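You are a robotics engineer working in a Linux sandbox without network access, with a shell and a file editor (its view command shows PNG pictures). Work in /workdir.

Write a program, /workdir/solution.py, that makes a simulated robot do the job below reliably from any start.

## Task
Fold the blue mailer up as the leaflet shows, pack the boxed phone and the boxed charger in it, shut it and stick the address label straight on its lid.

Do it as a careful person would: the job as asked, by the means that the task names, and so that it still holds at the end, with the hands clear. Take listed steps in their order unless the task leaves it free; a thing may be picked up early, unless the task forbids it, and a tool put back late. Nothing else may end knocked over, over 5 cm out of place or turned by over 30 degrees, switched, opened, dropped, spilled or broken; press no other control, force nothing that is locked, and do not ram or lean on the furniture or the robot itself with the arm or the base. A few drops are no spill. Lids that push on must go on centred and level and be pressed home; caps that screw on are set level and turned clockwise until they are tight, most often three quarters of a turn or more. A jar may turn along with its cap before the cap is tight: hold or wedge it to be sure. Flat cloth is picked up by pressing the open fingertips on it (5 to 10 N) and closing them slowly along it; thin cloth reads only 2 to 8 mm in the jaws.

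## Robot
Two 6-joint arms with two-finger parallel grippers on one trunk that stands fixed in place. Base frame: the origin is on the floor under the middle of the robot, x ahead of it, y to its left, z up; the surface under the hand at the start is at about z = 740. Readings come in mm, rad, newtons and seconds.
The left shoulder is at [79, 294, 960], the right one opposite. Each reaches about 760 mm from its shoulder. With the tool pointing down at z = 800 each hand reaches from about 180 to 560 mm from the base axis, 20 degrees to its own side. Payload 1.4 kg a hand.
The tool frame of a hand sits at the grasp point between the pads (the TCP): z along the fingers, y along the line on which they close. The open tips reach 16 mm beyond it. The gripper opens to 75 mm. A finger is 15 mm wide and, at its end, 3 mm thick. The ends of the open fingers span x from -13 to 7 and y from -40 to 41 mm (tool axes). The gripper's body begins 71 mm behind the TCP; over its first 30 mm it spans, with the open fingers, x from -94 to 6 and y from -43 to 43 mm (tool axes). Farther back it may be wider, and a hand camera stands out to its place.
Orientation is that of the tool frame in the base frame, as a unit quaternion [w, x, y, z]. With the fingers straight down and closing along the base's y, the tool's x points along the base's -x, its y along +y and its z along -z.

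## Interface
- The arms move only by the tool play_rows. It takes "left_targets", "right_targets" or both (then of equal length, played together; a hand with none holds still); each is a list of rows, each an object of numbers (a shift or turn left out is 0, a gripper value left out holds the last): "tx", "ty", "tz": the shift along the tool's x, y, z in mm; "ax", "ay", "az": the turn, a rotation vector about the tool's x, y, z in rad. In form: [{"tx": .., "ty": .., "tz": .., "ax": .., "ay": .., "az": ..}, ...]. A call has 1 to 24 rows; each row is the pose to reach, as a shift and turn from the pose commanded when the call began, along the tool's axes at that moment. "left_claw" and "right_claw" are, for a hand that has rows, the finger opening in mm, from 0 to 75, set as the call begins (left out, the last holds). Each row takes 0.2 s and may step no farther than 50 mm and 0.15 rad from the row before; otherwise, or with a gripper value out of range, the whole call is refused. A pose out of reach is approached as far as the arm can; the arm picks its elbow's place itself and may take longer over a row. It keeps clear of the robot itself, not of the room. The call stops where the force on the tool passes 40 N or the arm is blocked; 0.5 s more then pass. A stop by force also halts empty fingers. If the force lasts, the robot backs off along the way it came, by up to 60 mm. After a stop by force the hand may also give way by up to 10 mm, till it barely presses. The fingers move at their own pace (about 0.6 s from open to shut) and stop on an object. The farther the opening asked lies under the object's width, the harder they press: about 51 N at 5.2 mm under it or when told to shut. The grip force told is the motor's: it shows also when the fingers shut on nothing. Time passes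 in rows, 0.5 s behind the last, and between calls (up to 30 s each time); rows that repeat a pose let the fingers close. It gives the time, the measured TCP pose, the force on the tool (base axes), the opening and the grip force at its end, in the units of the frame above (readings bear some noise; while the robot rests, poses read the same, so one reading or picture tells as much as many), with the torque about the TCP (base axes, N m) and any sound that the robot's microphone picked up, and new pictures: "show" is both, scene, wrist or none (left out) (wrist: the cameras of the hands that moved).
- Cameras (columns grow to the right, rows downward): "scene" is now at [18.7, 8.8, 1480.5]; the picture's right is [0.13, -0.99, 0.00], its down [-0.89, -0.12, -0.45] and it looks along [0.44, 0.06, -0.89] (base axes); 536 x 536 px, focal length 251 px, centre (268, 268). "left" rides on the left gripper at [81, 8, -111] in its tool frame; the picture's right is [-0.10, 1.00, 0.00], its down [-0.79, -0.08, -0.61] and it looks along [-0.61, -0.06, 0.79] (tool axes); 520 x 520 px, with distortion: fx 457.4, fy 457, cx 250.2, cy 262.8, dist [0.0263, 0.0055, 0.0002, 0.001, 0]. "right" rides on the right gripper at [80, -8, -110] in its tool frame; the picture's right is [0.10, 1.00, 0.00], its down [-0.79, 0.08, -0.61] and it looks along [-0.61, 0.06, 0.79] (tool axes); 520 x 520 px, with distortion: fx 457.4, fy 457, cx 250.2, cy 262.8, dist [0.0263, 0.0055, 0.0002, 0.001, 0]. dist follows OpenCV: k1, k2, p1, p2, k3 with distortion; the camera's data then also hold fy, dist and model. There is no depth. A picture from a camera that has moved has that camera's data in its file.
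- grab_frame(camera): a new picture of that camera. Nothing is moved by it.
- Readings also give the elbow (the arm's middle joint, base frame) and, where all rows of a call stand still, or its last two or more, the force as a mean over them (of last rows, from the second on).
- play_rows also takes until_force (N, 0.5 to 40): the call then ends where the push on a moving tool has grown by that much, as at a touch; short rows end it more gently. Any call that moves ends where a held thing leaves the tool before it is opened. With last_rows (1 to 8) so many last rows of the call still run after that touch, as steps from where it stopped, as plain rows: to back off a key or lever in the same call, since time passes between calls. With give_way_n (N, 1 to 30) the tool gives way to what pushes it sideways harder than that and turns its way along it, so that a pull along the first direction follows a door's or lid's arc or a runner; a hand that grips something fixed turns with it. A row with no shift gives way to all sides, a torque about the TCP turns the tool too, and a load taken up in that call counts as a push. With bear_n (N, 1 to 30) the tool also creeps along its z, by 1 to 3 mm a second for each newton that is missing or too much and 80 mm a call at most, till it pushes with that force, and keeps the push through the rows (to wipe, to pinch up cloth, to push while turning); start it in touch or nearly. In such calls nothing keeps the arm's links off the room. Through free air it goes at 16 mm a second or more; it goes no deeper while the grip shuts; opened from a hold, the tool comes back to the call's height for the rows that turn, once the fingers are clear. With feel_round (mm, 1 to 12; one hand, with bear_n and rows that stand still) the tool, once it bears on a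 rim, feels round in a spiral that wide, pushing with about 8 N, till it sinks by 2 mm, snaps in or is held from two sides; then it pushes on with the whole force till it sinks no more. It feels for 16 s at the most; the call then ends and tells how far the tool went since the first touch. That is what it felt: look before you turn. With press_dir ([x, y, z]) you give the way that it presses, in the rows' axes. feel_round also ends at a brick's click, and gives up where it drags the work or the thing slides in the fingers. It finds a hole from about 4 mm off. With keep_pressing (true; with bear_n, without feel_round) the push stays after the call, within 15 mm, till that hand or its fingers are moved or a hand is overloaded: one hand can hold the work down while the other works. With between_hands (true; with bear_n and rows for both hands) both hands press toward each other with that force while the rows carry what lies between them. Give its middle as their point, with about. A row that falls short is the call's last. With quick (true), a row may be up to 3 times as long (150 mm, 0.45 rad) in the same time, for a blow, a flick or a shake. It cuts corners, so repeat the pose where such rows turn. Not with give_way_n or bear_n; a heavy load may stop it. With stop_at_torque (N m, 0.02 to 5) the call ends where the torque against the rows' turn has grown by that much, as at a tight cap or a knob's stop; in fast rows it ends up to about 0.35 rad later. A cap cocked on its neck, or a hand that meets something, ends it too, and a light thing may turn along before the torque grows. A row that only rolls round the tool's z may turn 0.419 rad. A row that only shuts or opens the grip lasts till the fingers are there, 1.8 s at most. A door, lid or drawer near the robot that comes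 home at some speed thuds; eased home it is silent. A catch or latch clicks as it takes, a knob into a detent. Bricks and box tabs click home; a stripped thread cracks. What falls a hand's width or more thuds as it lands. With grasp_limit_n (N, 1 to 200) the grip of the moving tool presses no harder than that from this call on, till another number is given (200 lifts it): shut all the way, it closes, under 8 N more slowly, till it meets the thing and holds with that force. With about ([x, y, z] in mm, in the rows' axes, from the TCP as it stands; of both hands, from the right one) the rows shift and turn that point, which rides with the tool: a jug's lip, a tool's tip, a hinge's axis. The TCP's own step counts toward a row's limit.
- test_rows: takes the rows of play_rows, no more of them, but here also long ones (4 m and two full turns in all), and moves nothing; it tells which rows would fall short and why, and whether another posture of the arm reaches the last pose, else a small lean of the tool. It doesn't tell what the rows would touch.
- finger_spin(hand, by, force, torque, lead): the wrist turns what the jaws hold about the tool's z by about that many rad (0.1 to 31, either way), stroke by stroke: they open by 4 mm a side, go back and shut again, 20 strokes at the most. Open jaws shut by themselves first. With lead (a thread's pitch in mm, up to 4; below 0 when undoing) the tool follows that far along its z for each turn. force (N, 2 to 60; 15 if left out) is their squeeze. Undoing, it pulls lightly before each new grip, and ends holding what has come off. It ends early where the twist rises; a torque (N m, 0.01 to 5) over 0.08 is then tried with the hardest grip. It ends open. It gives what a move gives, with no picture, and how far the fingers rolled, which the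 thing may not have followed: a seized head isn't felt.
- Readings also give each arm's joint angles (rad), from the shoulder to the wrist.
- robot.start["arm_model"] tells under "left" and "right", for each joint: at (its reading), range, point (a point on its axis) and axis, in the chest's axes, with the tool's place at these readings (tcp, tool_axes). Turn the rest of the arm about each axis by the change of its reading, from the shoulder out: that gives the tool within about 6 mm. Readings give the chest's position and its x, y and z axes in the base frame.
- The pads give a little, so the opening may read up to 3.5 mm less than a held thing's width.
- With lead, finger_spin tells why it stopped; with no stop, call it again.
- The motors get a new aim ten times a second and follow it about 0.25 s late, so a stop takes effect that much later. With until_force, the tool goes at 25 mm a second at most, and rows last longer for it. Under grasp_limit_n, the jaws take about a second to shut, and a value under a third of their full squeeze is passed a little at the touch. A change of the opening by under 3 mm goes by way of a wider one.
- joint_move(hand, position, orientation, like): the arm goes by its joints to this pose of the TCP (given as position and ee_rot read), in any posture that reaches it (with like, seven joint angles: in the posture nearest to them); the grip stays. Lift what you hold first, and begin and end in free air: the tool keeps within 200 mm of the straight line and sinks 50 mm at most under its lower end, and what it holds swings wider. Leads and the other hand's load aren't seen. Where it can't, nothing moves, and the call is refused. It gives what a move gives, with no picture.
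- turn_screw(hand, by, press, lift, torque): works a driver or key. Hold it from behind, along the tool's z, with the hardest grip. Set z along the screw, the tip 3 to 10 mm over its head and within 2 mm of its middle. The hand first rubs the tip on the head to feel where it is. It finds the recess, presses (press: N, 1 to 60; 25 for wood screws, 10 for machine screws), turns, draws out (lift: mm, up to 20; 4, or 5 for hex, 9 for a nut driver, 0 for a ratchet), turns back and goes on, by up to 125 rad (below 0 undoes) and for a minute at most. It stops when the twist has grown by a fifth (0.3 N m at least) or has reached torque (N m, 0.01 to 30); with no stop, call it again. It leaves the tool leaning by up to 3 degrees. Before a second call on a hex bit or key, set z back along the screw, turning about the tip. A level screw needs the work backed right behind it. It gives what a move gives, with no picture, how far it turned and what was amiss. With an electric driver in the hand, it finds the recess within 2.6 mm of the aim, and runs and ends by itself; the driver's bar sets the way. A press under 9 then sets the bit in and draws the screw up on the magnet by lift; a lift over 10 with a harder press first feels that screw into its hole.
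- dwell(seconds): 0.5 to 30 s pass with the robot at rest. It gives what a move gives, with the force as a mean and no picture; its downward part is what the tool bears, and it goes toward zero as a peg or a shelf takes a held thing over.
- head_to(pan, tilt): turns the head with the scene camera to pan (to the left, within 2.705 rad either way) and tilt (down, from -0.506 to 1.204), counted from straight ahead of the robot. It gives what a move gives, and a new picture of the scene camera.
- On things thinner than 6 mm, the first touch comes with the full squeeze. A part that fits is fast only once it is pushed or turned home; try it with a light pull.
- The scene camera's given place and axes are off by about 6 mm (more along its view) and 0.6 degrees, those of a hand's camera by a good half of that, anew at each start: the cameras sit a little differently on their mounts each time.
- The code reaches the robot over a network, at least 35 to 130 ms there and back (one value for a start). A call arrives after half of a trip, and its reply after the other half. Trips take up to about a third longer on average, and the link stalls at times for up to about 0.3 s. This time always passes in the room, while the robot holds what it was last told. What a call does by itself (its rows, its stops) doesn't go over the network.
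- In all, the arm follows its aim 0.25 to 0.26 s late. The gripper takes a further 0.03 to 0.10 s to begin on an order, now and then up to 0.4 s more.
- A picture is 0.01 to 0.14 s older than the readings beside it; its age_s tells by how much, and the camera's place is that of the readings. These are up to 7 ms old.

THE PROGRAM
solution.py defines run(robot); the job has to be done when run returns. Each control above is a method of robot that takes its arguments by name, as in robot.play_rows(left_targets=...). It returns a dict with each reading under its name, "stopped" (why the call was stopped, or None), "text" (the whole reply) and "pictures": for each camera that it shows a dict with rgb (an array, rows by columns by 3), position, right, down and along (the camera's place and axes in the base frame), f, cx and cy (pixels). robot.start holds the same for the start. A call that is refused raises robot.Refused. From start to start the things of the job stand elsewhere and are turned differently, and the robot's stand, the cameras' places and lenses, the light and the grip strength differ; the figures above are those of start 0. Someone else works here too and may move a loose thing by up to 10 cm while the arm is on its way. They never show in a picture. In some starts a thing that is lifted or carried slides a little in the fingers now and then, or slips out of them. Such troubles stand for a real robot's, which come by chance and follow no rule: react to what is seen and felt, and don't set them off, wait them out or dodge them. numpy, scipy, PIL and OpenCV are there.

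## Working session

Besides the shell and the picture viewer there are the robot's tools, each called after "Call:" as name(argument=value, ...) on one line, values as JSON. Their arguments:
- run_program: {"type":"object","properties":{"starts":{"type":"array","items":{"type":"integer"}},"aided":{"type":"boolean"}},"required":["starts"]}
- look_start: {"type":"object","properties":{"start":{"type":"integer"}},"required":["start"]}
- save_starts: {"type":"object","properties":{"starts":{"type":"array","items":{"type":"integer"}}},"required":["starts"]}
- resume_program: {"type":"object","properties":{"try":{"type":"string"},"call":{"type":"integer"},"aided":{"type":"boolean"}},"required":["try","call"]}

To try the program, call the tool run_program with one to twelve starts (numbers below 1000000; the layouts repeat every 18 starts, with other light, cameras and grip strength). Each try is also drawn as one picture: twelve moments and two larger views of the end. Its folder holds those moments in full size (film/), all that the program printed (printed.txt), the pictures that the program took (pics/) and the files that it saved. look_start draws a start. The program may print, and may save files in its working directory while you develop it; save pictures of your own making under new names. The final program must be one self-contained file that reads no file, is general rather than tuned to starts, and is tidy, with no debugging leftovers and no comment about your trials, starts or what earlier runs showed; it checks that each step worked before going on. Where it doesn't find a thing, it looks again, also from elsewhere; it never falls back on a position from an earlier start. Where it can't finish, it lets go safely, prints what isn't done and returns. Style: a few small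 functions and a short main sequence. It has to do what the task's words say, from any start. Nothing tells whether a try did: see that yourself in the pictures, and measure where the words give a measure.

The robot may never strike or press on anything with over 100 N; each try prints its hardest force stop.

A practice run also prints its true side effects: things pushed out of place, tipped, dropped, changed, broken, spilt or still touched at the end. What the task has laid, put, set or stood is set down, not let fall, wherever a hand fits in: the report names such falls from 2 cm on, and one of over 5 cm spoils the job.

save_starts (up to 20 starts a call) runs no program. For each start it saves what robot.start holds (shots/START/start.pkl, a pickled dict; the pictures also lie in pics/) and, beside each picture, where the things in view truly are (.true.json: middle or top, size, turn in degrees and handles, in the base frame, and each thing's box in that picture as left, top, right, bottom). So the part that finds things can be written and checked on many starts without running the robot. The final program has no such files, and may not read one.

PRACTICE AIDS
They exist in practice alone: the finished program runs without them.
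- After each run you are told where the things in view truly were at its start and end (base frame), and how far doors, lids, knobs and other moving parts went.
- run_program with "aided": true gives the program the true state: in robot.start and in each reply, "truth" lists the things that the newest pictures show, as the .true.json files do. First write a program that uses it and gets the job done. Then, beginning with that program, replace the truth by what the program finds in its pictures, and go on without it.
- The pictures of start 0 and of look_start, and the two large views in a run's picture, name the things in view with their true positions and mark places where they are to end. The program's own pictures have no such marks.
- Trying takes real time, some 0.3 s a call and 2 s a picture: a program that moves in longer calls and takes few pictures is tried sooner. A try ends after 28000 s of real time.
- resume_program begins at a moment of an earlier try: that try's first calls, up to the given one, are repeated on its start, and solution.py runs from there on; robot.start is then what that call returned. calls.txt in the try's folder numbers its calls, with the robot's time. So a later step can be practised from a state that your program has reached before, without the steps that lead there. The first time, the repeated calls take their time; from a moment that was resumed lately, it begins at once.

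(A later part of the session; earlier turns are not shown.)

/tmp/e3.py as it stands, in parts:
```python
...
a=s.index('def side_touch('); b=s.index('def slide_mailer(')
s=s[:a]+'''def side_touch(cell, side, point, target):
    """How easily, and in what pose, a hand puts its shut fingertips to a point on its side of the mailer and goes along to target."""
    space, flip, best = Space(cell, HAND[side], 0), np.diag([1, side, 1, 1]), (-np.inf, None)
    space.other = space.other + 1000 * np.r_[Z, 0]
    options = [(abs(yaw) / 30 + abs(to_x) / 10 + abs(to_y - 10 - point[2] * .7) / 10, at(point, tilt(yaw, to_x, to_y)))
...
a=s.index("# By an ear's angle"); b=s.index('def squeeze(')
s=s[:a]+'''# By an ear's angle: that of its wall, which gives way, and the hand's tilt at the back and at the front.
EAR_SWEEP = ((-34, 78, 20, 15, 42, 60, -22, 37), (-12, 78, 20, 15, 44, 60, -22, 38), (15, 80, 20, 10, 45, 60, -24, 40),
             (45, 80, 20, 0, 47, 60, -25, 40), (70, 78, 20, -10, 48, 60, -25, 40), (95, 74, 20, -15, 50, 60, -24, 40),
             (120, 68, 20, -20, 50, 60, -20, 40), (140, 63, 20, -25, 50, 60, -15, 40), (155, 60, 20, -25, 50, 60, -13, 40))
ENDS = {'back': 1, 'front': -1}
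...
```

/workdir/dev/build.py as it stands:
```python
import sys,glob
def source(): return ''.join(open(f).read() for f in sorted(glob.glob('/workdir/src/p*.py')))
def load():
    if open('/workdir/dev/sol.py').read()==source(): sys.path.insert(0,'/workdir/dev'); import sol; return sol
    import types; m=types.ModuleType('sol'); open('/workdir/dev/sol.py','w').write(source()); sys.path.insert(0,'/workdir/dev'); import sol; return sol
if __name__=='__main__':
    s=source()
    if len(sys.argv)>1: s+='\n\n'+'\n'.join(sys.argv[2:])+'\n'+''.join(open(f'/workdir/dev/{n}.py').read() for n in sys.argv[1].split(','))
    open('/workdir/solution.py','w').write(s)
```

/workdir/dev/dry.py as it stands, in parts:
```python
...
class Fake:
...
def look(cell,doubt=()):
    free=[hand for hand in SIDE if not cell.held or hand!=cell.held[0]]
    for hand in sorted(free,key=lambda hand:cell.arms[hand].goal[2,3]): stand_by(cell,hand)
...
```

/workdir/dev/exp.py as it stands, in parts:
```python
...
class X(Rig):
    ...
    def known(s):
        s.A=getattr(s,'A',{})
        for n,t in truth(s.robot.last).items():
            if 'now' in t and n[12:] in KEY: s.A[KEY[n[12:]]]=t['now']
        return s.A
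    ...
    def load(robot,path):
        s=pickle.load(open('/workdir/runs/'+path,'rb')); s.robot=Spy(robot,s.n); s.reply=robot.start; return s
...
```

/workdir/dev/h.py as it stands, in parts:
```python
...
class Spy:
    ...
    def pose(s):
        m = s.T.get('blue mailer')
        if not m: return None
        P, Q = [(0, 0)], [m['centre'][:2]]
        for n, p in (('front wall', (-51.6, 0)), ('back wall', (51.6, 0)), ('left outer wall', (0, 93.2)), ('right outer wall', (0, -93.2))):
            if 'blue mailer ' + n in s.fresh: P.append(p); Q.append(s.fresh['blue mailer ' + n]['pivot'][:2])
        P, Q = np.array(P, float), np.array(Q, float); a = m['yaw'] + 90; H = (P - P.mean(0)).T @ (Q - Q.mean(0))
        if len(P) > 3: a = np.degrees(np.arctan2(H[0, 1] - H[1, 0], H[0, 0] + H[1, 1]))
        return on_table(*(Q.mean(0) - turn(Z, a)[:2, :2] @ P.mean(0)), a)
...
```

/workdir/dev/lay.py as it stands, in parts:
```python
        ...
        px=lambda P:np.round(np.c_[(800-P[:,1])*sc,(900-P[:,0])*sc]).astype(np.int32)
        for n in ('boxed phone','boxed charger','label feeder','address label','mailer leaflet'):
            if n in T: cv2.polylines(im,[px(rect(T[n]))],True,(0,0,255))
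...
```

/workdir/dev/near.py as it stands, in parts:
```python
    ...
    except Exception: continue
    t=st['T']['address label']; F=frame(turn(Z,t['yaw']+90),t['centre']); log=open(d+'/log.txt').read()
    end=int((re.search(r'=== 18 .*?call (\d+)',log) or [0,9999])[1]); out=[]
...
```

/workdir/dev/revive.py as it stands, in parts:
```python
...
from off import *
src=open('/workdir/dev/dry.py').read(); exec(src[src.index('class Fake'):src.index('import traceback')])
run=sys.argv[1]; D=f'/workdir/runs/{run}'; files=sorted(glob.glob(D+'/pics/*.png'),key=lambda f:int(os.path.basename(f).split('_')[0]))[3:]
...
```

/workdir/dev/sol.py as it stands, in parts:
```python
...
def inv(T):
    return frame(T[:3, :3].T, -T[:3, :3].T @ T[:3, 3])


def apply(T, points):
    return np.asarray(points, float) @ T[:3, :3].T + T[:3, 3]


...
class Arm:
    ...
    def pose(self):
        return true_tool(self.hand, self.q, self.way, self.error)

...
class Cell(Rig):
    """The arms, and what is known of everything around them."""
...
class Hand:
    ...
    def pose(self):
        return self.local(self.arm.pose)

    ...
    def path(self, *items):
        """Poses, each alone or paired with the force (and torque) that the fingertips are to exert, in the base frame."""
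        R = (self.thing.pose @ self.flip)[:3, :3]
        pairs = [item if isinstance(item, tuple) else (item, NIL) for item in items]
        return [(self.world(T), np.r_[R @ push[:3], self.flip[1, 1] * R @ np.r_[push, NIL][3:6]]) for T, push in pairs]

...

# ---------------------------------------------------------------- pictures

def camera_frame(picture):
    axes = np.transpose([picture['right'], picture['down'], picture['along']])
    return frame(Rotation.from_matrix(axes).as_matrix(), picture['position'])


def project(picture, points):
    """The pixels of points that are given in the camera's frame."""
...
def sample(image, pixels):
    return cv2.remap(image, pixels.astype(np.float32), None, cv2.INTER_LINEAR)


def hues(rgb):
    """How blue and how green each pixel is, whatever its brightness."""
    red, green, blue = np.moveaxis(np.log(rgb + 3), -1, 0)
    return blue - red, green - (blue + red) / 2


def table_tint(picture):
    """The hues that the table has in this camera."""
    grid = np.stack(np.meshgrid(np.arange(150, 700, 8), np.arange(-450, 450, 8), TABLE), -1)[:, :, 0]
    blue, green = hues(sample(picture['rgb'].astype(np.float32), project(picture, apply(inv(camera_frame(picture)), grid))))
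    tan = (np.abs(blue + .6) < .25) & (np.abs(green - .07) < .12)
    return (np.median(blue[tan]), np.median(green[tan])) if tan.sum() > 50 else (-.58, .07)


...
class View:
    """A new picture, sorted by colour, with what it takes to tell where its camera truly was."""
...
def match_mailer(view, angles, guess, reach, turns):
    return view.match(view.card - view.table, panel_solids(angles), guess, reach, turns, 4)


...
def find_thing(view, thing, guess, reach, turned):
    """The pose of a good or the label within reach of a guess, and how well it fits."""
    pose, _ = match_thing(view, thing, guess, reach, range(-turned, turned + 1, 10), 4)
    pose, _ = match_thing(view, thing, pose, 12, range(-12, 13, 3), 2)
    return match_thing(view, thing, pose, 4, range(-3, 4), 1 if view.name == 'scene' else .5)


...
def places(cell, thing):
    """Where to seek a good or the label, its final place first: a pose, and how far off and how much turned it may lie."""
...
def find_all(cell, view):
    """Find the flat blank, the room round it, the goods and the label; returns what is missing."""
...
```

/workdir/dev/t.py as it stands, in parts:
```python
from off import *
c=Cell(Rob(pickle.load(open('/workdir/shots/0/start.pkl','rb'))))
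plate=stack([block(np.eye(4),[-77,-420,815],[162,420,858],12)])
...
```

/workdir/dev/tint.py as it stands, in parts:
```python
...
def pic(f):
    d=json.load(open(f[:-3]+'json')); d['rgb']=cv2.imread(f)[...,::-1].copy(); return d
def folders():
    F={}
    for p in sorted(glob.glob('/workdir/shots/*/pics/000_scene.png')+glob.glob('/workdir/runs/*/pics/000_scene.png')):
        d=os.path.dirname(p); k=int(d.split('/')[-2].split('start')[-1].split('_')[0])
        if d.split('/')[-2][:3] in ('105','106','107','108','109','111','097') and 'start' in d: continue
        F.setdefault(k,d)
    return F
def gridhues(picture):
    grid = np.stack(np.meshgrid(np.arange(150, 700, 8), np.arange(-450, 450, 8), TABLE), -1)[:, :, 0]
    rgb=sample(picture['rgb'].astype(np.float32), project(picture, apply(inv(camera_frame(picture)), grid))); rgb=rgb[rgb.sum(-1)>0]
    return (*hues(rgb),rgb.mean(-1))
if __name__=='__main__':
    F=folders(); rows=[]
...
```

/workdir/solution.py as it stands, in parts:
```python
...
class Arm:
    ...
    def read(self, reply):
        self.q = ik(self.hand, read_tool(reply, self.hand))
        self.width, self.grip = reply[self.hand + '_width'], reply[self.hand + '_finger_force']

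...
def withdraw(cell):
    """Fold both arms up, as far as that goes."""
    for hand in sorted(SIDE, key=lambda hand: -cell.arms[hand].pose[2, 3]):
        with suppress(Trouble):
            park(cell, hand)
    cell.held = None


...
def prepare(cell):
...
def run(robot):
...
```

```bash
cd /workdir; cat > /tmp/e.py <<'E'
import sys
sys.path.insert(0,'/workdir/dev'); from sub import sub
sub(3,'''    """The hues that the table has in this camera."""
''','''    """The hues that the table has in this camera; under any colour cast it is the least blue of the large surfaces."""
''')
sub(3,"""    blue, green = hues(sample(picture['rgb'].astype(np.float32), project(picture, apply(inv(camera_frame(picture)), grid))))
    tan = (np.abs(blue + .6) < .25) & (np.abs(green - .07) < .12)
    return (np.median(blue[tan]), np.median(green[tan])) if tan.sum() > 50 else (-.58, .07)
""","""    rgb = sample(picture['rgb'].astype(np.float32), project(picture, apply(inv(camera_frame(picture)), grid)))
    blue, green = hues(rgb[rgb.mean(-1) > rgb.max() / 8])
    tan = blue < np.percentile(blue, 4) + .22
    return np.median(blue[tan]), np.median(green[tan])
""")
E
python3 /tmp/e.py; cat > dev/tcast.py <<'E'
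from tint import *
from multiprocessing import Pool
import sol
F=folders()
TR={}
for k in range(18):
    for cam in ('scene','left','right'):
        j=json.load(open(f'/workdir/shots/{k}/pics/000_{cam}.true.json')); j=j if isinstance(j,list) else j.get('things',j)
        for t in j: TR.setdefault(k,{})[t['name']]=t
for k in range(1000,1019):
    for cam in ('scene','left','right'):
        j=json.load(open(f'/workdir/shots/{k}/pics/000_{cam}.true.json')); j=j if isinstance(j,list) else j.get('things',j)
        for t in j: TR[k%18].setdefault(t['name'],t)
def spoil(p,mode):
    p=dict(p); a=p['rgb'].astype(np.float32); rng=np.random.default_rng(1)
    for m in mode.split('+'):
        if m=='warm': a*=[1.24,.96,.79]
        if m=='cold': a*=[.79,.96,1.24]
        if m=='green': a*=[.92,1.12,.92]
        if m=='bright': a*=1.55
        if m=='vbright': a*=1.9
        if m=='dark': a=a*.5+rng.normal(0,2,a.shape)
        if m=='blur': a=cv2.GaussianBlur(a,(0,0),1.5)
        if m=='grain': a+=rng.normal(0,7,a.shape)
    p['rgb']=a.clip(0,255).round().astype(np.uint8); return p
class R:
    def __init__(s,start,p): s.start,s.p=start,p
    def grab_frame(s,camera): return dict(pictures={camera:s.p})
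START=pickle.load(open('/workdir/shots/0/start.pkl','rb'))
def one(a):
    k,mode=a; d=F[k]; st=dict(START); st['pictures']={'scene':spoil(pic(d+'/000_scene.png'),mode)}
    c=Cell(R(st,spoil(pic(d+'/006_scene.png'),mode))); v=View(c,'scene'); out={}
    try:
        miss=find_all(c,v)
        if 'mailer' in miss: return k,None
        out['mailer']=(match_mailer(v,{},c.mailer.pose,8,[0])[1],np.linalg.norm(c.mailer.pose[:2,3]-TR[k%18]['blue mailer']['centre'][:2]))
        for t,n in zip((*c.goods,c.label),('boxed phone','boxed charger','address label')):
            P,s=find_thing(v,t,*places(c,t)[0]); out[t.name]=(s,np.linalg.norm(P[:2,3]-TR[k%18][n]['centre'][:2]) if n in TR[k%18] else 0)
    except Exception as e: return k,repr(e)
    return k,out
if __name__=='__main__':
    K=[k for k in F if os.path.exists(F[k]+'/006_scene.png')]
    F[232]='/workdir/runs/112_start232/pics'; K=sorted(set(K+[232]))
    pool=Pool(2)
    for mode in sys.argv[1:]:
        Rr=pool.map(one,[(k,mode) for k in (K if mode=='none' else [k for k in K if k!=232][-24:])]); ok=[(k,o) for k,o in Rr if isinstance(o,dict)]
        print(mode,len(Rr),'lost',[(k,o) for k,o in Rr if not isinstance(o,dict)][:5])
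        for n in ok[0][1] if ok else []:
            s=np.array([o[n] for _,o in ok]); print('  ',n,'score min/med %.2f %.2f'%(s[:,0].min(),np.median(s[:,0])),'low',(s[:,0]<=.55).sum(),'err med %.1f'%np.median(s[:,1]),'far',[(k,round(o[n][0],2),round(o[n][1])) for k,o in ok if o[n][1]>30][:6])
        if mode=='none': print(dict(Rr)[232])
E
cd dev; python3 - <<'E'
from tint import *
D=[]
for k,d in folders().items():
    for cam in ('scene','left','right'):
        p=pic(f'{d}/000_{cam}.png'); b,g,l=gridhues(p); tan=(np.abs(b+.6)<.25)&(np.abs(g-.07)<.12); n=table_tint(p)
        gray=p['rgb'].mean(-1).astype(np.float32); lap=np.abs(cv2.Laplacian(gray,-1))
        D.append((abs(n[0]-np.median(b[tan])),abs(n[1]-np.median(g[tan])),np.median(l[np.abs(b-n[0])<.15]),np.median(lap),np.percentile(lap,99.5)/gray.mean(),(p['rgb'].max(-1)>250).mean(),k,cam))
for i,name in enumerate(('db','dg','light','grain','sharp','clip')):
    for cams in (('scene',),('left','right')):
        S=sorted([r for r in D if r[7] in cams],key=lambda r:r[i]); print(name,cams[0],[f'{r[i]:.2f}@{r[6]}{r[7][0]}' for r in S[:3]+[S[len(S)//2]]+S[-4:]])
E
time python3 tcast.py none warm cold green bright vbright dark blur grain
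```

```text
db scene ['0.00@1006s', '0.00@233s', '0.00@1010s', '0.00@148s', '0.01@73s', '0.01@145s', '0.01@224s', '0.32@232s']
db left ['0.00@113l', '0.00@148r', '0.00@153r', '0.00@160r', '0.00@145l', '0.00@73l', '0.01@224r', '0.01@8r']
dg scene ['0.00@1005s', '0.00@209s', '0.00@174s', '0.00@141s', '0.00@1009s', '0.01@145s', '0.01@224s', '0.03@232s']
dg left ['0.00@113l', '0.00@125l', '0.00@148r', '0.00@1010r', '0.00@110l', '0.00@224r', '0.00@8r', '0.00@73l']
light scene ['75.90@228s', '77.67@15s', '78.45@117s', '96.07@208s', '122.83@200s', '123.36@80s', '124.23@145s', '124.97@218s']
light left ['80.35@229r', '82.38@100r', '83.76@219r', '117.01@1013r', '161.78@223l', '162.63@150l', '165.19@224l', '217.21@101l']
grain scene ['2.33@176s', '2.33@207s', '2.33@81s', '2.67@163s', '3.00@230s', '3.00@108s', '3.00@123s', '3.00@218s']
grain left ['2.00@10r', '2.00@13r', '2.00@100r', '2.33@215l', '2.67@216l', '2.67@217r', '2.67@1016r', '3.00@101l']
sharp scene ['0.56@151s', '0.58@214s', '0.59@205s', '1.16@154s', '1.96@88s', '1.97@95s', '1.98@120s', '1.99@152s']
sharp left ['0.21@226l', '0.24@208r', '0.25@10r', '0.61@1007r', '1.31@1017l', '1.39@15r', '1.41@171l', '1.46@219l']
clip scene ['0.00@73s', '0.00@78s', '0.00@81s', '0.00@168s', '0.02@218s', '0.04@145s', '0.07@13s', '0.07@123s']
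clip left ['0.00@73l', '0.00@73r', '0.00@75r', '0.00@233r', '0.04@7l', '0.04@150l', '0.05@81l', '0.21@101l']
none 96 lost []
   mailer score min/med 0.82 0.89 low 0 err med 8.3 far []
   phone score min/med 0.61 0.72 low 0 err med 8.2 far []
   charger score min/med 0.70 0.79 low 0 err med 9.0 far []
   label score min/med 0.72 0.86 low 0 err med 8.9 far []
{'mailer': (0.897811770439148, np.float64(11.27667688719777)), 'phone': (0.6985045075416565, np.float64(7.909768593619209)), 'charger': (0.7827644348144531, np.float64(9.920405225459433)), 'label': (0.884005069732666, np.float64(11.228734549835767))}
warm 24 lost []
   mailer score min/med 0.82 0.89 low 0 err med 8.0 far []
   phone score min/med 0.61 0.72 low 0 err med 8.6 far []
   charger score min/med 0.67 0.78 low 0 err med 7.9 far []
   label score min/med 0.80 0.88 low 0 err med 8.5 far []
cold 24 lost []
   mailer score min/med 0.82 0.89 low 0 err med 8.0 far []
   phone score min/med 0.60 0.71 low 0 err med 9.1 far []
   charger score min/med 0.71 0.80 low 0 err med 8.1 far []
   label score min/med 0.76 0.85 low 0 err med 8.4 far []
green 24 lost []
   mailer score min/med 0.82 0.89 low 0 err med 8.0 far []
   phone score min/med 0.59 0.71 low 0 err med 8.7 far []
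   charger score min/med 0.71 0.79 low 0 err med 8.1 far []
   label score min/med 0.80 0.86 low 0 err med 8.5 far []
bright 24 lost []
   mailer score min/med 0.82 0.89 low 0 err med 7.9 far []
   phone score min/med 0.61 0.71 low 0 err med 8.7 far []
   charger score min/med 0.65 0.76 low 0 err med 7.8 far []
   label score min/med 0.81 0.89 low 0 err med 8.4 far []
vbright 24 lost []
   mailer score min/med 0.82 0.89 low 0 err med 8.3 far []
   phone score min/med 0.44 0.67 low 4 err med 8.7 far []
   charger score min/med 0.65 0.71 low 0 err med 10.8 far [(214, 0.81, 195), (218, 0.76, 198), (230, 0.8, 183)]
   label score min/med 0.82 0.89 low 0 err med 8.8 far []
dark 24 lost []
   mailer score min/med 0.82 0.89 low 0 err med 8.0 far []
   phone score min/med 0.57 0.70 low 0 err med 8.6 far []
   charger score min/med 0.65 0.79 low 0 err med 8.4 far []
   label score min/med 0.79 0.86 low 0 err med 8.0 far []
blur 24 lost []
   mailer score min/med 0.80 0.86 low 0 err med 9.0 far []
   phone score min/med 0.59 0.70 low 0 err med 8.7 far []
   charger score min/med 0.68 0.76 low 0 err med 9.8 far []
   label score min/med 0.69 0.81 low 0 err med 7.7 far []
grain 24 lost []
   mailer score min/med 0.82 0.89 low 0 err med 7.3 far []
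   phone score min/med 0.52 0.67 low 2 err med 8.9 far []
   charger score min/med 0.61 0.76 low 0 err med 8.5 far []
   label score min/med 0.79 0.87 low 0 err med 8.1 far []
real	0m38.297s
user	1m13.005s
sys	0m1.672s
```

```bash
cd /workdir; diff -r src /tmp/src_112; for n in phone charger label; do echo $n; grep -h "find scene $n" runs/09[89]_*/log.txt runs/10[012]_*/log.txt | awk '{printf "%.2f\n", int($NF*20)/20}' | sort -n | uniq -c | tr '\n' ';'; echo; done; sed -n '/^def fold_away/,/^def [a-eg-z]/p' src/p2_world.py; sed -n '/^def park/,/^def /p' src/p2_world.py | head -8; sed -n 1,60p dev/dry.py
```

```text
diff -r src/p3_see.py /tmp/src_112/p3_see.py
30c30
<     """The hues that the table has in this camera; under any colour cast it is the least blue of the large surfaces."""
---
>     """The hues that the table has in this camera."""
32,35c32,34
<     rgb = sample(picture['rgb'].astype(np.float32), project(picture, apply(inv(camera_frame(picture)), grid)))
<     blue, green = hues(rgb[rgb.mean(-1) > rgb.max() / 8])
<     tan = blue < np.percentile(blue, 4) + .22
<     return np.median(blue[tan]), np.median(green[tan])
---
>     blue, green = hues(sample(picture['rgb'].astype(np.float32), project(picture, apply(inv(camera_frame(picture)), grid))))
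>     tan = (np.abs(blue + .6) < .25) & (np.abs(green - .07) < .12)
>     return (np.median(blue[tan]), np.median(green[tan])) if tan.sum() > 50 else (-.58, .07)
phone
      1 -0.35;      9 -0.30;      2 -0.25;      2 0.40;      1 0.45;      3 0.50;     18 0.60;     75 0.65;    146 0.70;     48 0.75;
charger
      3 -0.20;      1 -0.15;      1 0.10;      1 0.55;      5 0.60;      9 0.65;     40 0.70;    167 0.75;     65 0.80;
label
      1 0.65;      5 0.70;     26 0.75;     48 0.80;     69 0.85;     10 0.90;
def fold_away(cell, bearing):
    """Turn both arms, folded up, to a bearing: at -1.2 they are out of the head camera's sight."""
    for hand, arm in cell.arms.items():
        for first in [arm.q[0] / 2] * bool(arm.q[1] > -.2) + [bearing]:
            cell.swing(hand, fk(hand, [first, *FOLDED]))


def aim_camera(hand, target, R, distance):
def park(cell, hand):
    travel(cell, hand, fk(hand, [0, *FOLDED]))


def fold_away(cell, bearing):
"""offline dry run of the opening with a perfect robot (no pictures but the start's)"""
import os,glob,build,pickle,json,time,sys; S=build.load(); from sol import *
np.set_printoptions(precision=1,suppress=True,linewidth=200)
class Fake:
    class Refused(Exception): pass
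    def __init__(s,k):
        s.start=pickle.load(open(f'/workdir/shots/{k}/start.pkl','rb')); s.k=k; s.T={h:read_tool(s.start,h) for h in SIDE}; s.w=dict.fromkeys(SIDE,75); s.n=s.rows=0
    def reply(s):
        r=dict(text='heard: click',stopped=None); s.n+=1
        for h in SIDE:
            a=s.cell.arms[h]; T=fk(h,a.goal_q) if s.soft else s.T[h]
            r.update({h+'_position':T[:3,3],h+'_ee_rot':np.roll(Rotation.from_matrix(T[:3,:3]).as_quat(),1),h+'_width':s.w[h],h+'_finger_force':18})
        return r
    def joint_move(s,hand,position,orientation):
        s.T[hand]=frame(Rotation.from_quat(np.roll(orientation,-1)).as_matrix(),position); s.soft=False; return s.reply()
    def play_rows(s,**kw):
        s.soft=True
        for h in SIDE:
            s.w[h]=kw.get(h+'_claw',s.w[h]); s.rows+=len(kw.get(h+'_targets',[]))
        return s.reply()
    def grab_frame(s,camera):
        for f in sorted(glob.glob(f'/workdir/runs/*_start{s.k}/cal.pkl')): return dict(pictures=dict(scene=pickle.load(open(f,'rb'))['views'][0]['picture']))
        try: return pickle.load(open(f'/workdir/runs/076_start{s.k}/survey.pkl','rb'))
        except OSError: return s.start
import traceback,fine
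CL={w:fine.cloud(w) for w in (0,40,75)}
NAMES=['table','plate','pole','wallL','wallR','leaflet','feeder','label','phone','charger']+list(PANELS)+['shoulder','other','otherbody']
_move=Rig.move; BAD={}
def move(cell,paths,**kw):
    for h,p in paths.items(): check(cell,h,p,**kw)
    _move(cell,paths,**kw)
def check(cell,hand,path,**kw):
    fr=[f for f in traceback.extract_stack() if f.name not in('move','check','together','go','<lambda>','<module>')]; trav=fr[-1].name=='travel'
    who=[f for f in fr if f.name not in('travel','press','lift','follow','approach')][-1]; key=f'{who.name}:{who.lineno} {hand[0]}'+(' T' if trav else '')
    sp=Space(cell,hand,kw.get('jaws') or cell.arms[hand].width)
    for T,_ in path:
        m=margin(hand,T); r=sp.room(ik(hand,T)); b=BAD.setdefault(key,{})
        if hand=='left' and 'label' not in who.name and np.linalg.norm((T-cell.feeder)[:3,3])<300:
            w=min(CL,key=lambda w:abs(w-sp.width)); dd=np.linalg.norm(np.maximum(np.abs(apply(inv(cell.feeder)@T,CL[w]))-[40,30,0],0),axis=1).min()
            if dd<24: b['LABEL']=min(b.get('LABEL',99),round(dd))
        if m<.05: b['reach']=min(b.get('reach',9),round(m,2))
        for n,v,lim in zip(NAMES,r,[-18,-8,-10,-8,-8,-8,-8,-8]+[-9 if trav else -99]*19+[-5,-15,-25]):
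            if v<lim: b[n]=min(b.get(n,9),round(v))
Rig.move=move
def look(cell,doubt=()):
    free=[hand for hand in SIDE if not cell.held or hand!=cell.held[0]]
    for hand in sorted(free,key=lambda hand:cell.arms[hand].goal[2,3]): stand_by(cell,hand)
S.track=lambda cell,views,doubt=():(cell.mailer.pose,cell.angles)
S.has_moved=lambda *a:False; S.look=look; S.calibrate=lambda c,v:None; S.approach=lambda h,T,j:h.travel(T,j); S.find_closely=lambda *a:0
mv=Rig.play
class V:
    def __init__(s,*a): pass
for k in map(int,sys.argv[1:]):
    r=Fake(k); c=r.cell=Cell(r); t=time.time(); BAD.clear(); S.View=View
    scene=seek(c,find_all); c.place=working_place(c); print('start',k,c.mailer.pose[:2,3],round(heading(c.mailer.pose)),'->',c.place[:2,3],'corner',np.array(c.corner),'front',round(c.front),'leaflet',round(c.leaflet)); S.View=V
    try:
        hand_views(c); line_up(c); print('prepared',r.n,r.rows,f'{time.time()-t:.0f}s')
        for what,action,aims,done in __import__('itertools').islice(job(c),int(os.environ.get('N',99))):
            line_up(c)
            if what.startswith('pack'): 
```

```bash
cd /workdir; grep "find scene phone" runs/09[89]_*/log.txt runs/10[012]_*/log.txt | awk '$NF>0 && $NF<0.6' | cut -c1-150; grep "find scene charger" runs/09[89]_*/log.txt runs/10[012]_*/log.txt | awk '$NF>0 && $NF<0.65' | cut -c1-150
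cat > /tmp/fp.py <<'E'
import sys; sys.path.insert(0,'/workdir/dev')
from tcast import *
import tcast
def fp(k):
    d=F[k]; st=dict(START); st['pictures']={'scene':pic(d+'/000_scene.png')}
    c=Cell(R(st,pic(d+'/006_scene.png'))); v=View(c,'scene'); find_all(c,v); t=c.goods[0]
    pts=apply(inv(v.camera)@t.pose,np.array([[x,y,z] for x in(-.6,.6) for y in(-.7,.7) for z in(0,1)])*t.size)
    hull=cv2.convexHull(np.int32(project(v.picture,pts)))
    for n in ('table','card','green','orange','white'):
        a=getattr(v,n).copy(); cv2.fillConvexPoly(a,hull,float(n=='table')); setattr(v,n,a)
    return round(find_thing(v,t,*places(c,t)[0])[1],2)
K=[k for k in F if os.path.exists(F[k]+'/006_scene.png')]
print(sorted(Pool(2).map(fp,K))[::-1][:12])
E
cd dev; python3 /tmp/fp.py
```

```text
runs/100_start113/log.txt:      find scene phone [357.2  50.3 743. ] 73 score 0.48
runs/100_start113/log.txt:      find scene phone [362.1  48.6 743. ] 69 score 0.43
runs/101_start152/log.txt:      find scene phone [ 630.6 -129.6  740. ] 3 score 0.50
runs/101_start152/log.txt:      find scene phone [ 631.6 -127.5  740. ] 4 score 0.52
runs/101_start152/log.txt:      find scene phone [ 630.4 -132.8  740. ] 1 score 0.41
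runs/101_start152/log.txt:      find scene phone [ 627.5 -128.5  740. ] 4 score 0.53
runs/098_start81/log.txt:      find scene charger [378.1   5.6 762. ] 88 score 0.63
runs/099_start90/log.txt:      find scene charger [377.   33.8 762. ] 96 score 0.62
runs/100_start113/log.txt:      find scene charger [366.6  82.4 762. ] 129 score 0.13
runs/100_start123/log.txt:      find scene charger [ 457.1 -213.1  740. ] -13 score 0.64
runs/100_start123/log.txt:      find scene charger [ 457.1 -213.1  740. ] -13 score 0.63
runs/100_start123/log.txt:      find scene charger [368.3  55.2 762. ] 95 score 0.58
runs/102_start168/log.txt:      find scene charger [362.4  43.3 762. ] 87 score 0.64
[0.34, 0.34, 0.33, 0.33, 0.33, 0.33, 0.33, 0.33, 0.33, 0.33, 0.33, 0.33]
```

```bash
cd /workdir; grep -n "find \|=== 1[1-4]\|MOVED" runs/100_start113/log.txt | tail -22 | cut -c1-150; sed -n '/^def pack(/,/^def /p' src/p5_pack.py
```

```text
74:      find scene phone [ 420.2 -245.3  740. ] 78 score 0.74
103:      find scene phone [ 420.2 -245.3  740. ] 79 score 0.74
104:      find scene charger [ 341.5 -322.4  740. ] -42 score 0.78
110:   MOVED 147 boxed phone [ 417. -244.  749.] -> [ 480. -183.  749.] 169.0
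121:      find scene phone [ 482.9 -183.   740. ] 79 score 0.74
456:=== 11 pack the phone (call 561, clock 1056, real 808, cpu 37) M[356 52 -0.7] ri=90 rt=89 F=84 ro=90 rbe=89 rfe=89 lfe=89 rw=4 lo=90 B=83 lt=88 li
462:      find right phone [ 478.7 -183.7  740. ] 80 score 0.76
479:      find scene phone [357.2  50.3 743. ] 73 score 0.48
480:      find scene phone [356.8  52.  740. ] -90 score 0.72
490:      find scene phone [362.1  48.6 743. ] 69 score 0.43
491:      find scene phone [356.8  52.  740. ] -90 score 0.73
492:      find scene charger [366.6  82.4 762. ] 129 score 0.13
493:      find scene charger [ 341.5 -322.4  740. ] -43 score 0.78
499:   MOVED 609 boxed phone [354.  50. 749.] -> [ 321. -164.  749.] 179.0
510:      find scene phone [444.5 107.9 743. ] 92 score -0.35
511:      find scene phone [ 323.8 -165.   740. ] -91 score 0.75
544:      find right phone [ 321.3 -164.   740. ] -91 score 0.71
565:      find scene phone [324.5  23.3 743. ] 94 score -0.33
566:      find scene phone [ 320.8 -167.   740. ] -91 score 0.76
570:      find right phone [ 318.3 -166.5  740. ] -91 score 0.72
594:      find scene phone [316.9 125.5 743. ] 50 score -0.33
595:      find scene phone [ 311.8 -170.   740. ] -90 score 0.75
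def pack(cell, good):
    """Pick a good up by its sides and set it down in the box; if that fails on the way, put it back."""
    def holding():
        return abs(hand.arm.width - good.size[1]) < 5

    release(cell)
    make_room(cell)
    park(cell, 'left')
    hand, balls, good.sure = Hand(cell, 'right', thing=good), footprint(good), False
    for _ in range(3):
        T = best_grasp(cell, good, good.pose)[1]
        hand.travel(aim_camera('right', 10 * Z, T[:3, :3], 240), 75)
        if find_closely(cell, good, 'right') < 15:
            break
    hand.travel(shift(T, z=30), 75)
    hand.go(T, step=10, settle=True)
    hand.go(T, jaws=0, grip=32, hold=5)
    if not holding():
        raise Trouble(f'the {good.name} is not in the fingers')
    hand.go((shift(T, z=25), good.size[0] / 60 * Z), step=12)
    hand.arm.load = np.c_[apply(inv(T), balls[:, :3]), balls[:, 3]]
    try:
        set_down(cell, good, T, packed_pose(cell.mailer.pose, good, -90 * np.sign(T[0, 0])))
    except Trouble:
        if holding():
            set_down(cell, good, T, good.pose)
        raise


# ---------------------------------------------------------------- the label

FREE = 64       # how much of the label hangs from the fingers


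def at_label(x, z, gape, yaw, lean):
```

```bash
cd /workdir; cat > /tmp/e.py <<'E'
import sys
sys.path.insert(0,'/workdir/dev'); from sub import sub
sub(3,"""        for place in places(cell, thing):
""","""        enough = .45 if thing.name == 'phone' and thing.pose is None else .55       # nothing else on the table is green
        for place in places(cell, thing):
""")
sub(3,"            if score > .55:","            if score > enough:")
sub(6,"""def prepare(cell):
""",'''def prepare(cell):
    """Find everything and learn the arms' errors; the arms stay folded up until the working place is known."""
''')
sub(6,"""            return look(cell)
        withdraw(cell)
""","""            return look(cell)
        if cell.place is not None:
            withdraw(cell)
""")
sub(6,"    except (Trouble, robot.Refused) as trouble:","    except Exception as trouble:        # whatever went wrong, the hands must let go")
E
python3 /tmp/e.py; python3 dev/build.py; cat > /tmp/nf.py <<'E'
import sys; sys.path.insert(0,'/workdir/dev')
from tint import *
src=open('/workdir/dev/dry.py').read(); exec(src[src.index('class Fake'):src.index('import traceback')])
for what,box in (('charger',(222,255,312,352)),('mailer',(190,320,170,315))):
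    p=pic('/workdir/runs/112_start232/pics/006_scene.png'); p['rgb'][box[0]:box[1],box[2]:box[3]]=p['rgb'][205,320]
    Fake.grab_frame=lambda s,camera: dict(pictures={camera:p}); Fake.head_to=lambda s,**k:None
    r=Fake(232)
    class C(Cell):
        def __init__(s,robot): super().__init__(robot); robot.cell=s
    S.Cell=C; print(what,'hidden:',end=' '); S.run(r)
E
cd dev; python3 /tmp/nf.py | cut -c1-60,400-; cd ..; cp solution.py keep/plain_113.py; rm -rf /tmp/src_113; cp -r src /tmp/src_113; tail -14 solution.py
```

```text
charger hidden: Not done: start the front wall, raise the ba, stick the label on (not all things could be found).
mailer hidden: Not done: start the front wall, raise the bac stick the label on (not all things could be found).


def run(robot):
    cell = Cell(robot)
    steps = list(job(cell))
    try:
        prepare(cell)
        while steps:
            step(cell, *steps[0][1:])
            steps.pop(0)
    except Exception as trouble:        # whatever went wrong, the hands must let go
        print(f"Not done: {', '.join(what for what, *_ in steps)} ({trouble}).")
        with suppress(Trouble, robot.Refused):
            let_go(cell)
```

Call:
run_program(starts=[232,234,235,236,237,238,239,240,241,242,243,244])

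```text
start 232: the program ran to its end; ended at 1476 s after 780 calls; force stops 0; side effects: none; picture: runs/114_start232/film.png
truly, at the start (base frame, mm): blue mailer middle [413.0, 56.0, 741.0], turned -54.0 degrees; boxed phone middle [326.0, -315.0, 749.0], turned -23.0 degrees; blue mailer inside top [416.0, 59.0, 743.0], turned -54.0 degrees; boxed charger middle [474.0, -217.0, 750.0], turned 163.0 degrees; address label middle [451.0, 334.0, 815.0], turned -66.0 degrees; blue mailer right front ear middle [413.0, -83.0, 741.0], turned to -0.0 degrees (shut 90.0, open 0.0); blue mailer front wall middle [346.0, 8.0, 741.0], turned to 0.0 degrees (shut 90.0, open 0.0); blue mailer right outer wall middle [487.0, -45.0, 741.0], turned to -0.0 degrees (shut 90.0, open 0.0); blue mailer right wall top middle [507.0, -73.0, 741.0], turned to -0.0 degrees (shut 90.0, open 0.0); blue mailer right inner wall middle [527.0, -100.0, 741.0], turned to -0.0 degrees (shut 90.0, open 0.0); blue mailer left front ear middle [281.0, 99.0, 741.0], turned to -0.0 degrees (shut 90.0, open 0.0); blue mailer right back ear middle [545.0, 14.0, 741.0], turned to 0.0 degrees (shut 90.0, open 0.0); label feeder middle [490.0, 352.0, 777.0], turned -66.0 degrees; blue mailer back wall middle [480.0, 105.0, 741.0], turned to -0.0 degrees (shut 90.0, open 0.0); blue mailer left outer wall middle [339.0, 157.0, 741.0], turned to -0.0 degrees (shut 90.0, open 0.0); blue mailer left inner wall middle [299.0, 213.0, 741.0], turned to -0.0 degrees (shut 90.0, open 0.0)
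truly, at the end (base frame, mm): blue mailer middle [373.0, 17.0, 741.0], turned -89.0 degrees; address label middle [379.0, -10.0, 804.0], turned -89.0 degrees; blue mailer left wall top middle [372.0, 107.0, 805.0], turned to 90.2 degrees (shut 90.0, open 0.0); blue mailer left front ear middle [340.0, 107.0, 774.0], turned to 89.4 degrees (shut 90.0, open 0.0); blue mailer right wall top middle [375.0, -73.0, 805.0], turned to 85.8 degrees (shut 90.0, open 0.0); blue mailer left outer wall middle [372.0, 111.0, 773.0], turned to 89.6 degrees (shut 90.0, open 0.0); blue mailer left lid wing middle [374.0, 99.0, 779.0], turned to 89.1 degrees (shut 90.0, open 0.0); blue mailer left inner wall middle [372.0, 103.0, 774.0], turned to 89.1 degrees (shut 90.0, open 0.0); blue mailer right front ear middle [343.0, -74.0, 774.0], turned to 89.4 degrees (shut 90.0, open 0.0); label feeder middle [490.0, 352.0, 777.0], turned -65.0 degrees; blue mailer right outer wall middle [375.0, -77.0, 773.0], turned to 89.6 degrees (shut 90.0, open 0.0); blue mailer right lid wing middle [376.0, -65.0, 779.0], turned to 89.6 degrees (shut 90.0, open 0.0); blue mailer right inner wall middle [375.0, -69.0, 774.0], turned to 93.6 degrees (shut 90.0, open 0.0); blue mailer lid middle [374.0, 17.0, 802.0], turned to 91.4 degrees (shut 90.0, open 0.0); blue mailer front wall middle [319.0, 16.0, 773.0], turned to 83.6 degrees (shut 90.0, open 0.0); blue mailer tuck flap middle [324.0, 16.0, 772.0], turned to 88.0 degrees (shut 90.0, open 0.0)
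truly, parts that move: blue mailer right front ear turns from 90 (shut) to 0 (open) degrees: -0 at the start, -23.7 to 171 on the way, 89.4 at the end; blue mailer front wall turns from 90 (shut) to 0 (open) degrees: 0 at the start, 0 to 147.9 on the way, 83.6 at the end; blue mailer right outer wall turns from 90 (shut) to 0 (open) degrees: -0 at the start, -0.8 to 91.9 on the way, 89.6 at the end; blue mailer right wall top turns from 90 (shut) to 0 (open) degrees: -0 at the start, -0.3 to 90.7 on the way, 85.8 at the end; blue mailer right inner wall turns from 90 (shut) to 0 (open) degrees: -0 at the start, -0 to 108.4 on the way, 93.6 at the end; blue mailer left front ear turns from 90 (shut) to 0 (open) degrees: -0 at the start, -23.7 to 172 on the way, 89.4 at the end; blue mailer right back ear turns from 90 (shut) to 0 (open) degrees: 0 at the start, -27.9 to 171.9 on the way, 89.5 at the end; blue mailer back wall turns from 90 (shut) to 0 (open) degrees: -0 at the start, -0.3 to 148.2 on the way, 91.2 at the end

start 234: the program ran to its end; ended at 1336 s after 712 calls; force stops 0; side effects: none; picture: runs/114_start234/film.png
truly, at the start (base frame, mm): blue mailer middle [376.0, 36.0, 741.0], turned -86.0 degrees; boxed phone middle [547.0, -158.0, 749.0], turned 46.0 degrees; blue mailer inside top [380.0, 37.0, 743.0], turned -86.0 degrees; boxed charger middle [366.0, -279.0, 750.0], turned 77.0 degrees; address label middle [414.0, 384.0, 815.0], turned -90.0 degrees; blue mailer right front ear middle [303.0, -82.0, 741.0], turned to -0.0 degrees (shut 90.0, open 0.0); blue mailer right wall top middle [388.0, -123.0, 741.0], turned to -0.0 degrees (shut 90.0, open 0.0); blue mailer right outer wall middle [385.0,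 -88.0, 741.0], turned to -0.0 degrees (shut 90.0, open 0.0); blue mailer right inner wall middle [391.0, -157.0, 741.0], turned to -0.0 degrees (shut 90.0, open 0.0); blue mailer front wall middle [293.0, 30.0, 741.0], turned to 0.0 degrees (shut 90.0, open 0.0); blue mailer right back ear middle [466.0, -70.0, 741.0], turned to 0.0 degrees (shut 90.0, open 0.0); blue mailer left front ear middle [286.0, 142.0, 741.0], turned to -0.0 degrees (shut 90.0, open 0.0); blue mailer left outer wall middle [366.0, 161.0, 741.0], turned to -0.0 degrees (shut 90.0, open 0.0); blue mailer left wall top middle [363.0, 196.0, 741.0], turned to -0.0 degrees (shut 90.0, open 0.0); blue mailer left inner wall middle [360.0, 229.0, 741.0], turned to -0.0 degrees (shut 90.0, open 0.0); blue mailer back wall middle [459.0, 43.0, 741.0], turned to -0.0 degrees (shut 90.0, open 0.0)
truly, at the end (base frame, mm): blue mailer middle [369.0, 33.0, 741.0], turned -86.0 degrees; address label middle [372.0, 12.0, 805.0], turned -86.0 degrees; blue mailer left wall top middle [362.0, 123.0, 805.0], turned to 86.7 degrees (shut 90.0, open 0.0); blue mailer left front ear middle [330.0, 120.0, 774.0], turned to 89.4 degrees (shut 90.0, open 0.0); blue mailer left outer wall middle [362.0, 126.0, 773.0], turned to 89.6 degrees (shut 90.0, open 0.0); blue mailer left lid wing middle [364.0, 114.0, 779.0], turned to 91.8 degrees (shut 90.0, open 0.0); blue mailer left inner wall middle [362.0, 119.0, 774.0], turned to 92.7 degrees (shut 90.0, open 0.0); label feeder middle [457.0, 384.0, 777.0], turned -90.0 degrees; blue mailer right wall top middle [376.0, -57.0, 805.0], turned to 88.1 degrees (shut 90.0, open 0.0); blue mailer right front ear middle [343.0, -59.0, 774.0], turned to 89.6 degrees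 (shut 90.0, open 0.0); blue mailer lid middle [369.0, 33.0, 802.0], turned to 91.4 degrees (shut 90.0, open 0.0); blue mailer right outer wall middle [376.0, -60.0, 773.0], turned to 89.6 degrees (shut 90.0, open 0.0); blue mailer right lid wing middle [377.0, -49.0, 779.0], turned to 89.1 degrees (shut 90.0, open 0.0); blue mailer right inner wall middle [376.0, -53.0, 774.0], turned to 91.3 degrees (shut 90.0, open 0.0); blue mailer front wall middle [314.0, 29.0, 772.0], turned to 83.2 degrees (shut 90.0, open 0.0); blue mailer tuck flap middle [320.0, 29.0, 772.0], turned to 88.0 degrees (shut 90.0, open 0.0)
truly, parts that move: blue mailer right front ear turns from 90 (shut) to 0 (open) degrees: -0 at the start, -22.4 to 172 on the way, 89.6 at the end; blue mailer right wall top turns from 90 (shut) to 0 (open) degrees: -0 at the start, -0.6 to 89.8 on the way, 88.1 at the end; blue mailer right outer wall turns from 90 (shut) to 0 (open) degrees: -0 at the start, -0.7 to 92 on the way, 89.6 at the end; blue mailer right inner wall turns from 90 (shut) to 0 (open) degrees: -0 at the start, -0.2 to 110.9 on the way, 91.3 at the end; blue mailer front wall turns from 90 (shut) to 0 (open) degrees: 0 at the start, 0 to 147.4 on the way, 83.2 at the end; blue mailer right back ear turns from 90 (shut) to 0 (open) degrees: 0 at the start, -27.2 to 172 on the way, 89.5 at the end; blue mailer left front ear turns from 90 (shut) to 0 (open) degrees: -0 at the start, -22.4 to 172 on the way, 89.4 at the end; blue mailer left outer wall turns from 90 (shut) to 0 (open) degrees: -0 at the start, -0 to 92.1 on the way, 89.6 at the end

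start 235: the program ran to its end; ended at 1523 s after 807 calls; force stops 1, the hardest at 40 N; side effects: none; picture: runs/114_start235/film.png
truly, at the start (base frame, mm): blue mailer middle [463.0, 248.0, 741.0], turned -98.0 degrees; boxed phone middle [478.0, -124.0, 749.0], turned -39.0 degrees; blue mailer inside top [467.0, 248.0, 743.0], turned -98.0 degrees; boxed charger middle [563.0, 17.0, 750.0], turned 147.0 degrees; address label middle [390.0, 582.0, 815.0], turned -79.0 degrees; blue mailer front wall middle [381.0, 259.0, 741.0], turned to 0.0 degrees (shut 90.0, open 0.0); blue mailer left front ear middle [398.0, 371.0, 741.0], turned to -0.0 degrees (shut 90.0, open 0.0); blue mailer right inner wall middle [437.0, 56.0, 741.0], turned to -0.0 degrees (shut 90.0, open 0.0); blue mailer right front ear middle [367.0, 148.0, 741.0], turned to -0.0 degrees (shut 90.0, open 0.0); blue mailer left outer wall middle [480.0, 372.0, 741.0], turned to 0.0 degrees (shut 90.0, open 0.0); blue mailer right wall top middle [441.0, 90.0, 741.0], turned to -0.0 degrees (shut 90.0, open 0.0); blue mailer left wall top middle [485.0, 407.0, 741.0], turned to -0.0 degrees (shut 90.0, open 0.0); blue mailer right outer wall middle [446.0, 124.0, 741.0], turned to -0.0 degrees (shut 90.0, open 0.0); blue mailer left inner wall middle [490.0, 440.0, 742.0], turned to -0.0 degrees (shut 90.0, open 0.0); blue mailer back wall middle [546.0, 237.0, 741.0], turned to -0.0 degrees (shut 90.0, open 0.0); blue mailer left back ear middle [559.0, 349.0, 742.0], turned to 0.0 degrees (shut 90.0, open 0.0)
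truly, at the end (base frame, mm): blue mailer middle [359.0, 57.0, 741.0], turned -113.0 degrees; address label middle [347.0, 38.0, 804.0], turned -113.0 degrees; blue mailer left wall top middle [394.0, 140.0, 805.0], turned to 83.9 degrees (shut 90.0, open 0.0); blue mailer left front ear middle [363.0, 153.0, 774.0], turned to 89.4 degrees (shut 90.0, open 0.0); blue mailer left lid wing middle [392.0, 132.0, 779.0], turned to 89.1 degrees (shut 90.0, open 0.0); blue mailer left outer wall middle [395.0, 143.0, 773.0], turned to 89.6 degrees (shut 90.0, open 0.0); blue mailer left inner wall middle [392.0, 137.0, 775.0], turned to 95.4 degrees (shut 90.0, open 0.0); blue mailer front wall middle [308.0, 78.0, 772.0], turned to 82.9 degrees (shut 90.0, open 0.0); blue mailer tuck flap middle [313.0, 76.0, 772.0], turned to 88.0 degrees (shut 90.0, open 0.0); blue mailer lid middle [359.0, 57.0, 802.0], turned to 91.4 degrees (shut 90.0, open 0.0); blue mailer right wall top middle [324.0, -26.0, 805.0], turned to 86.1 degrees (shut 90.0, open 0.0); blue mailer right outer wall middle [323.0, -29.0, 773.0], turned to 89.6 degrees (shut 90.0, open 0.0); blue mailer right inner wall middle [325.0, -23.0, 774.0], turned to 93.2 degrees (shut 90.0, open 0.0); blue mailer right front ear middle [294.0, -13.0, 774.0], turned to 89.8 degrees (shut 90.0, open 0.0); blue mailer back wall middle [406.0, 37.0, 773.0], turned to 91.2 degrees (shut 90.0, open 0.0); label feeder middle [432.0, 590.0, 777.0], turned -79.0 degrees
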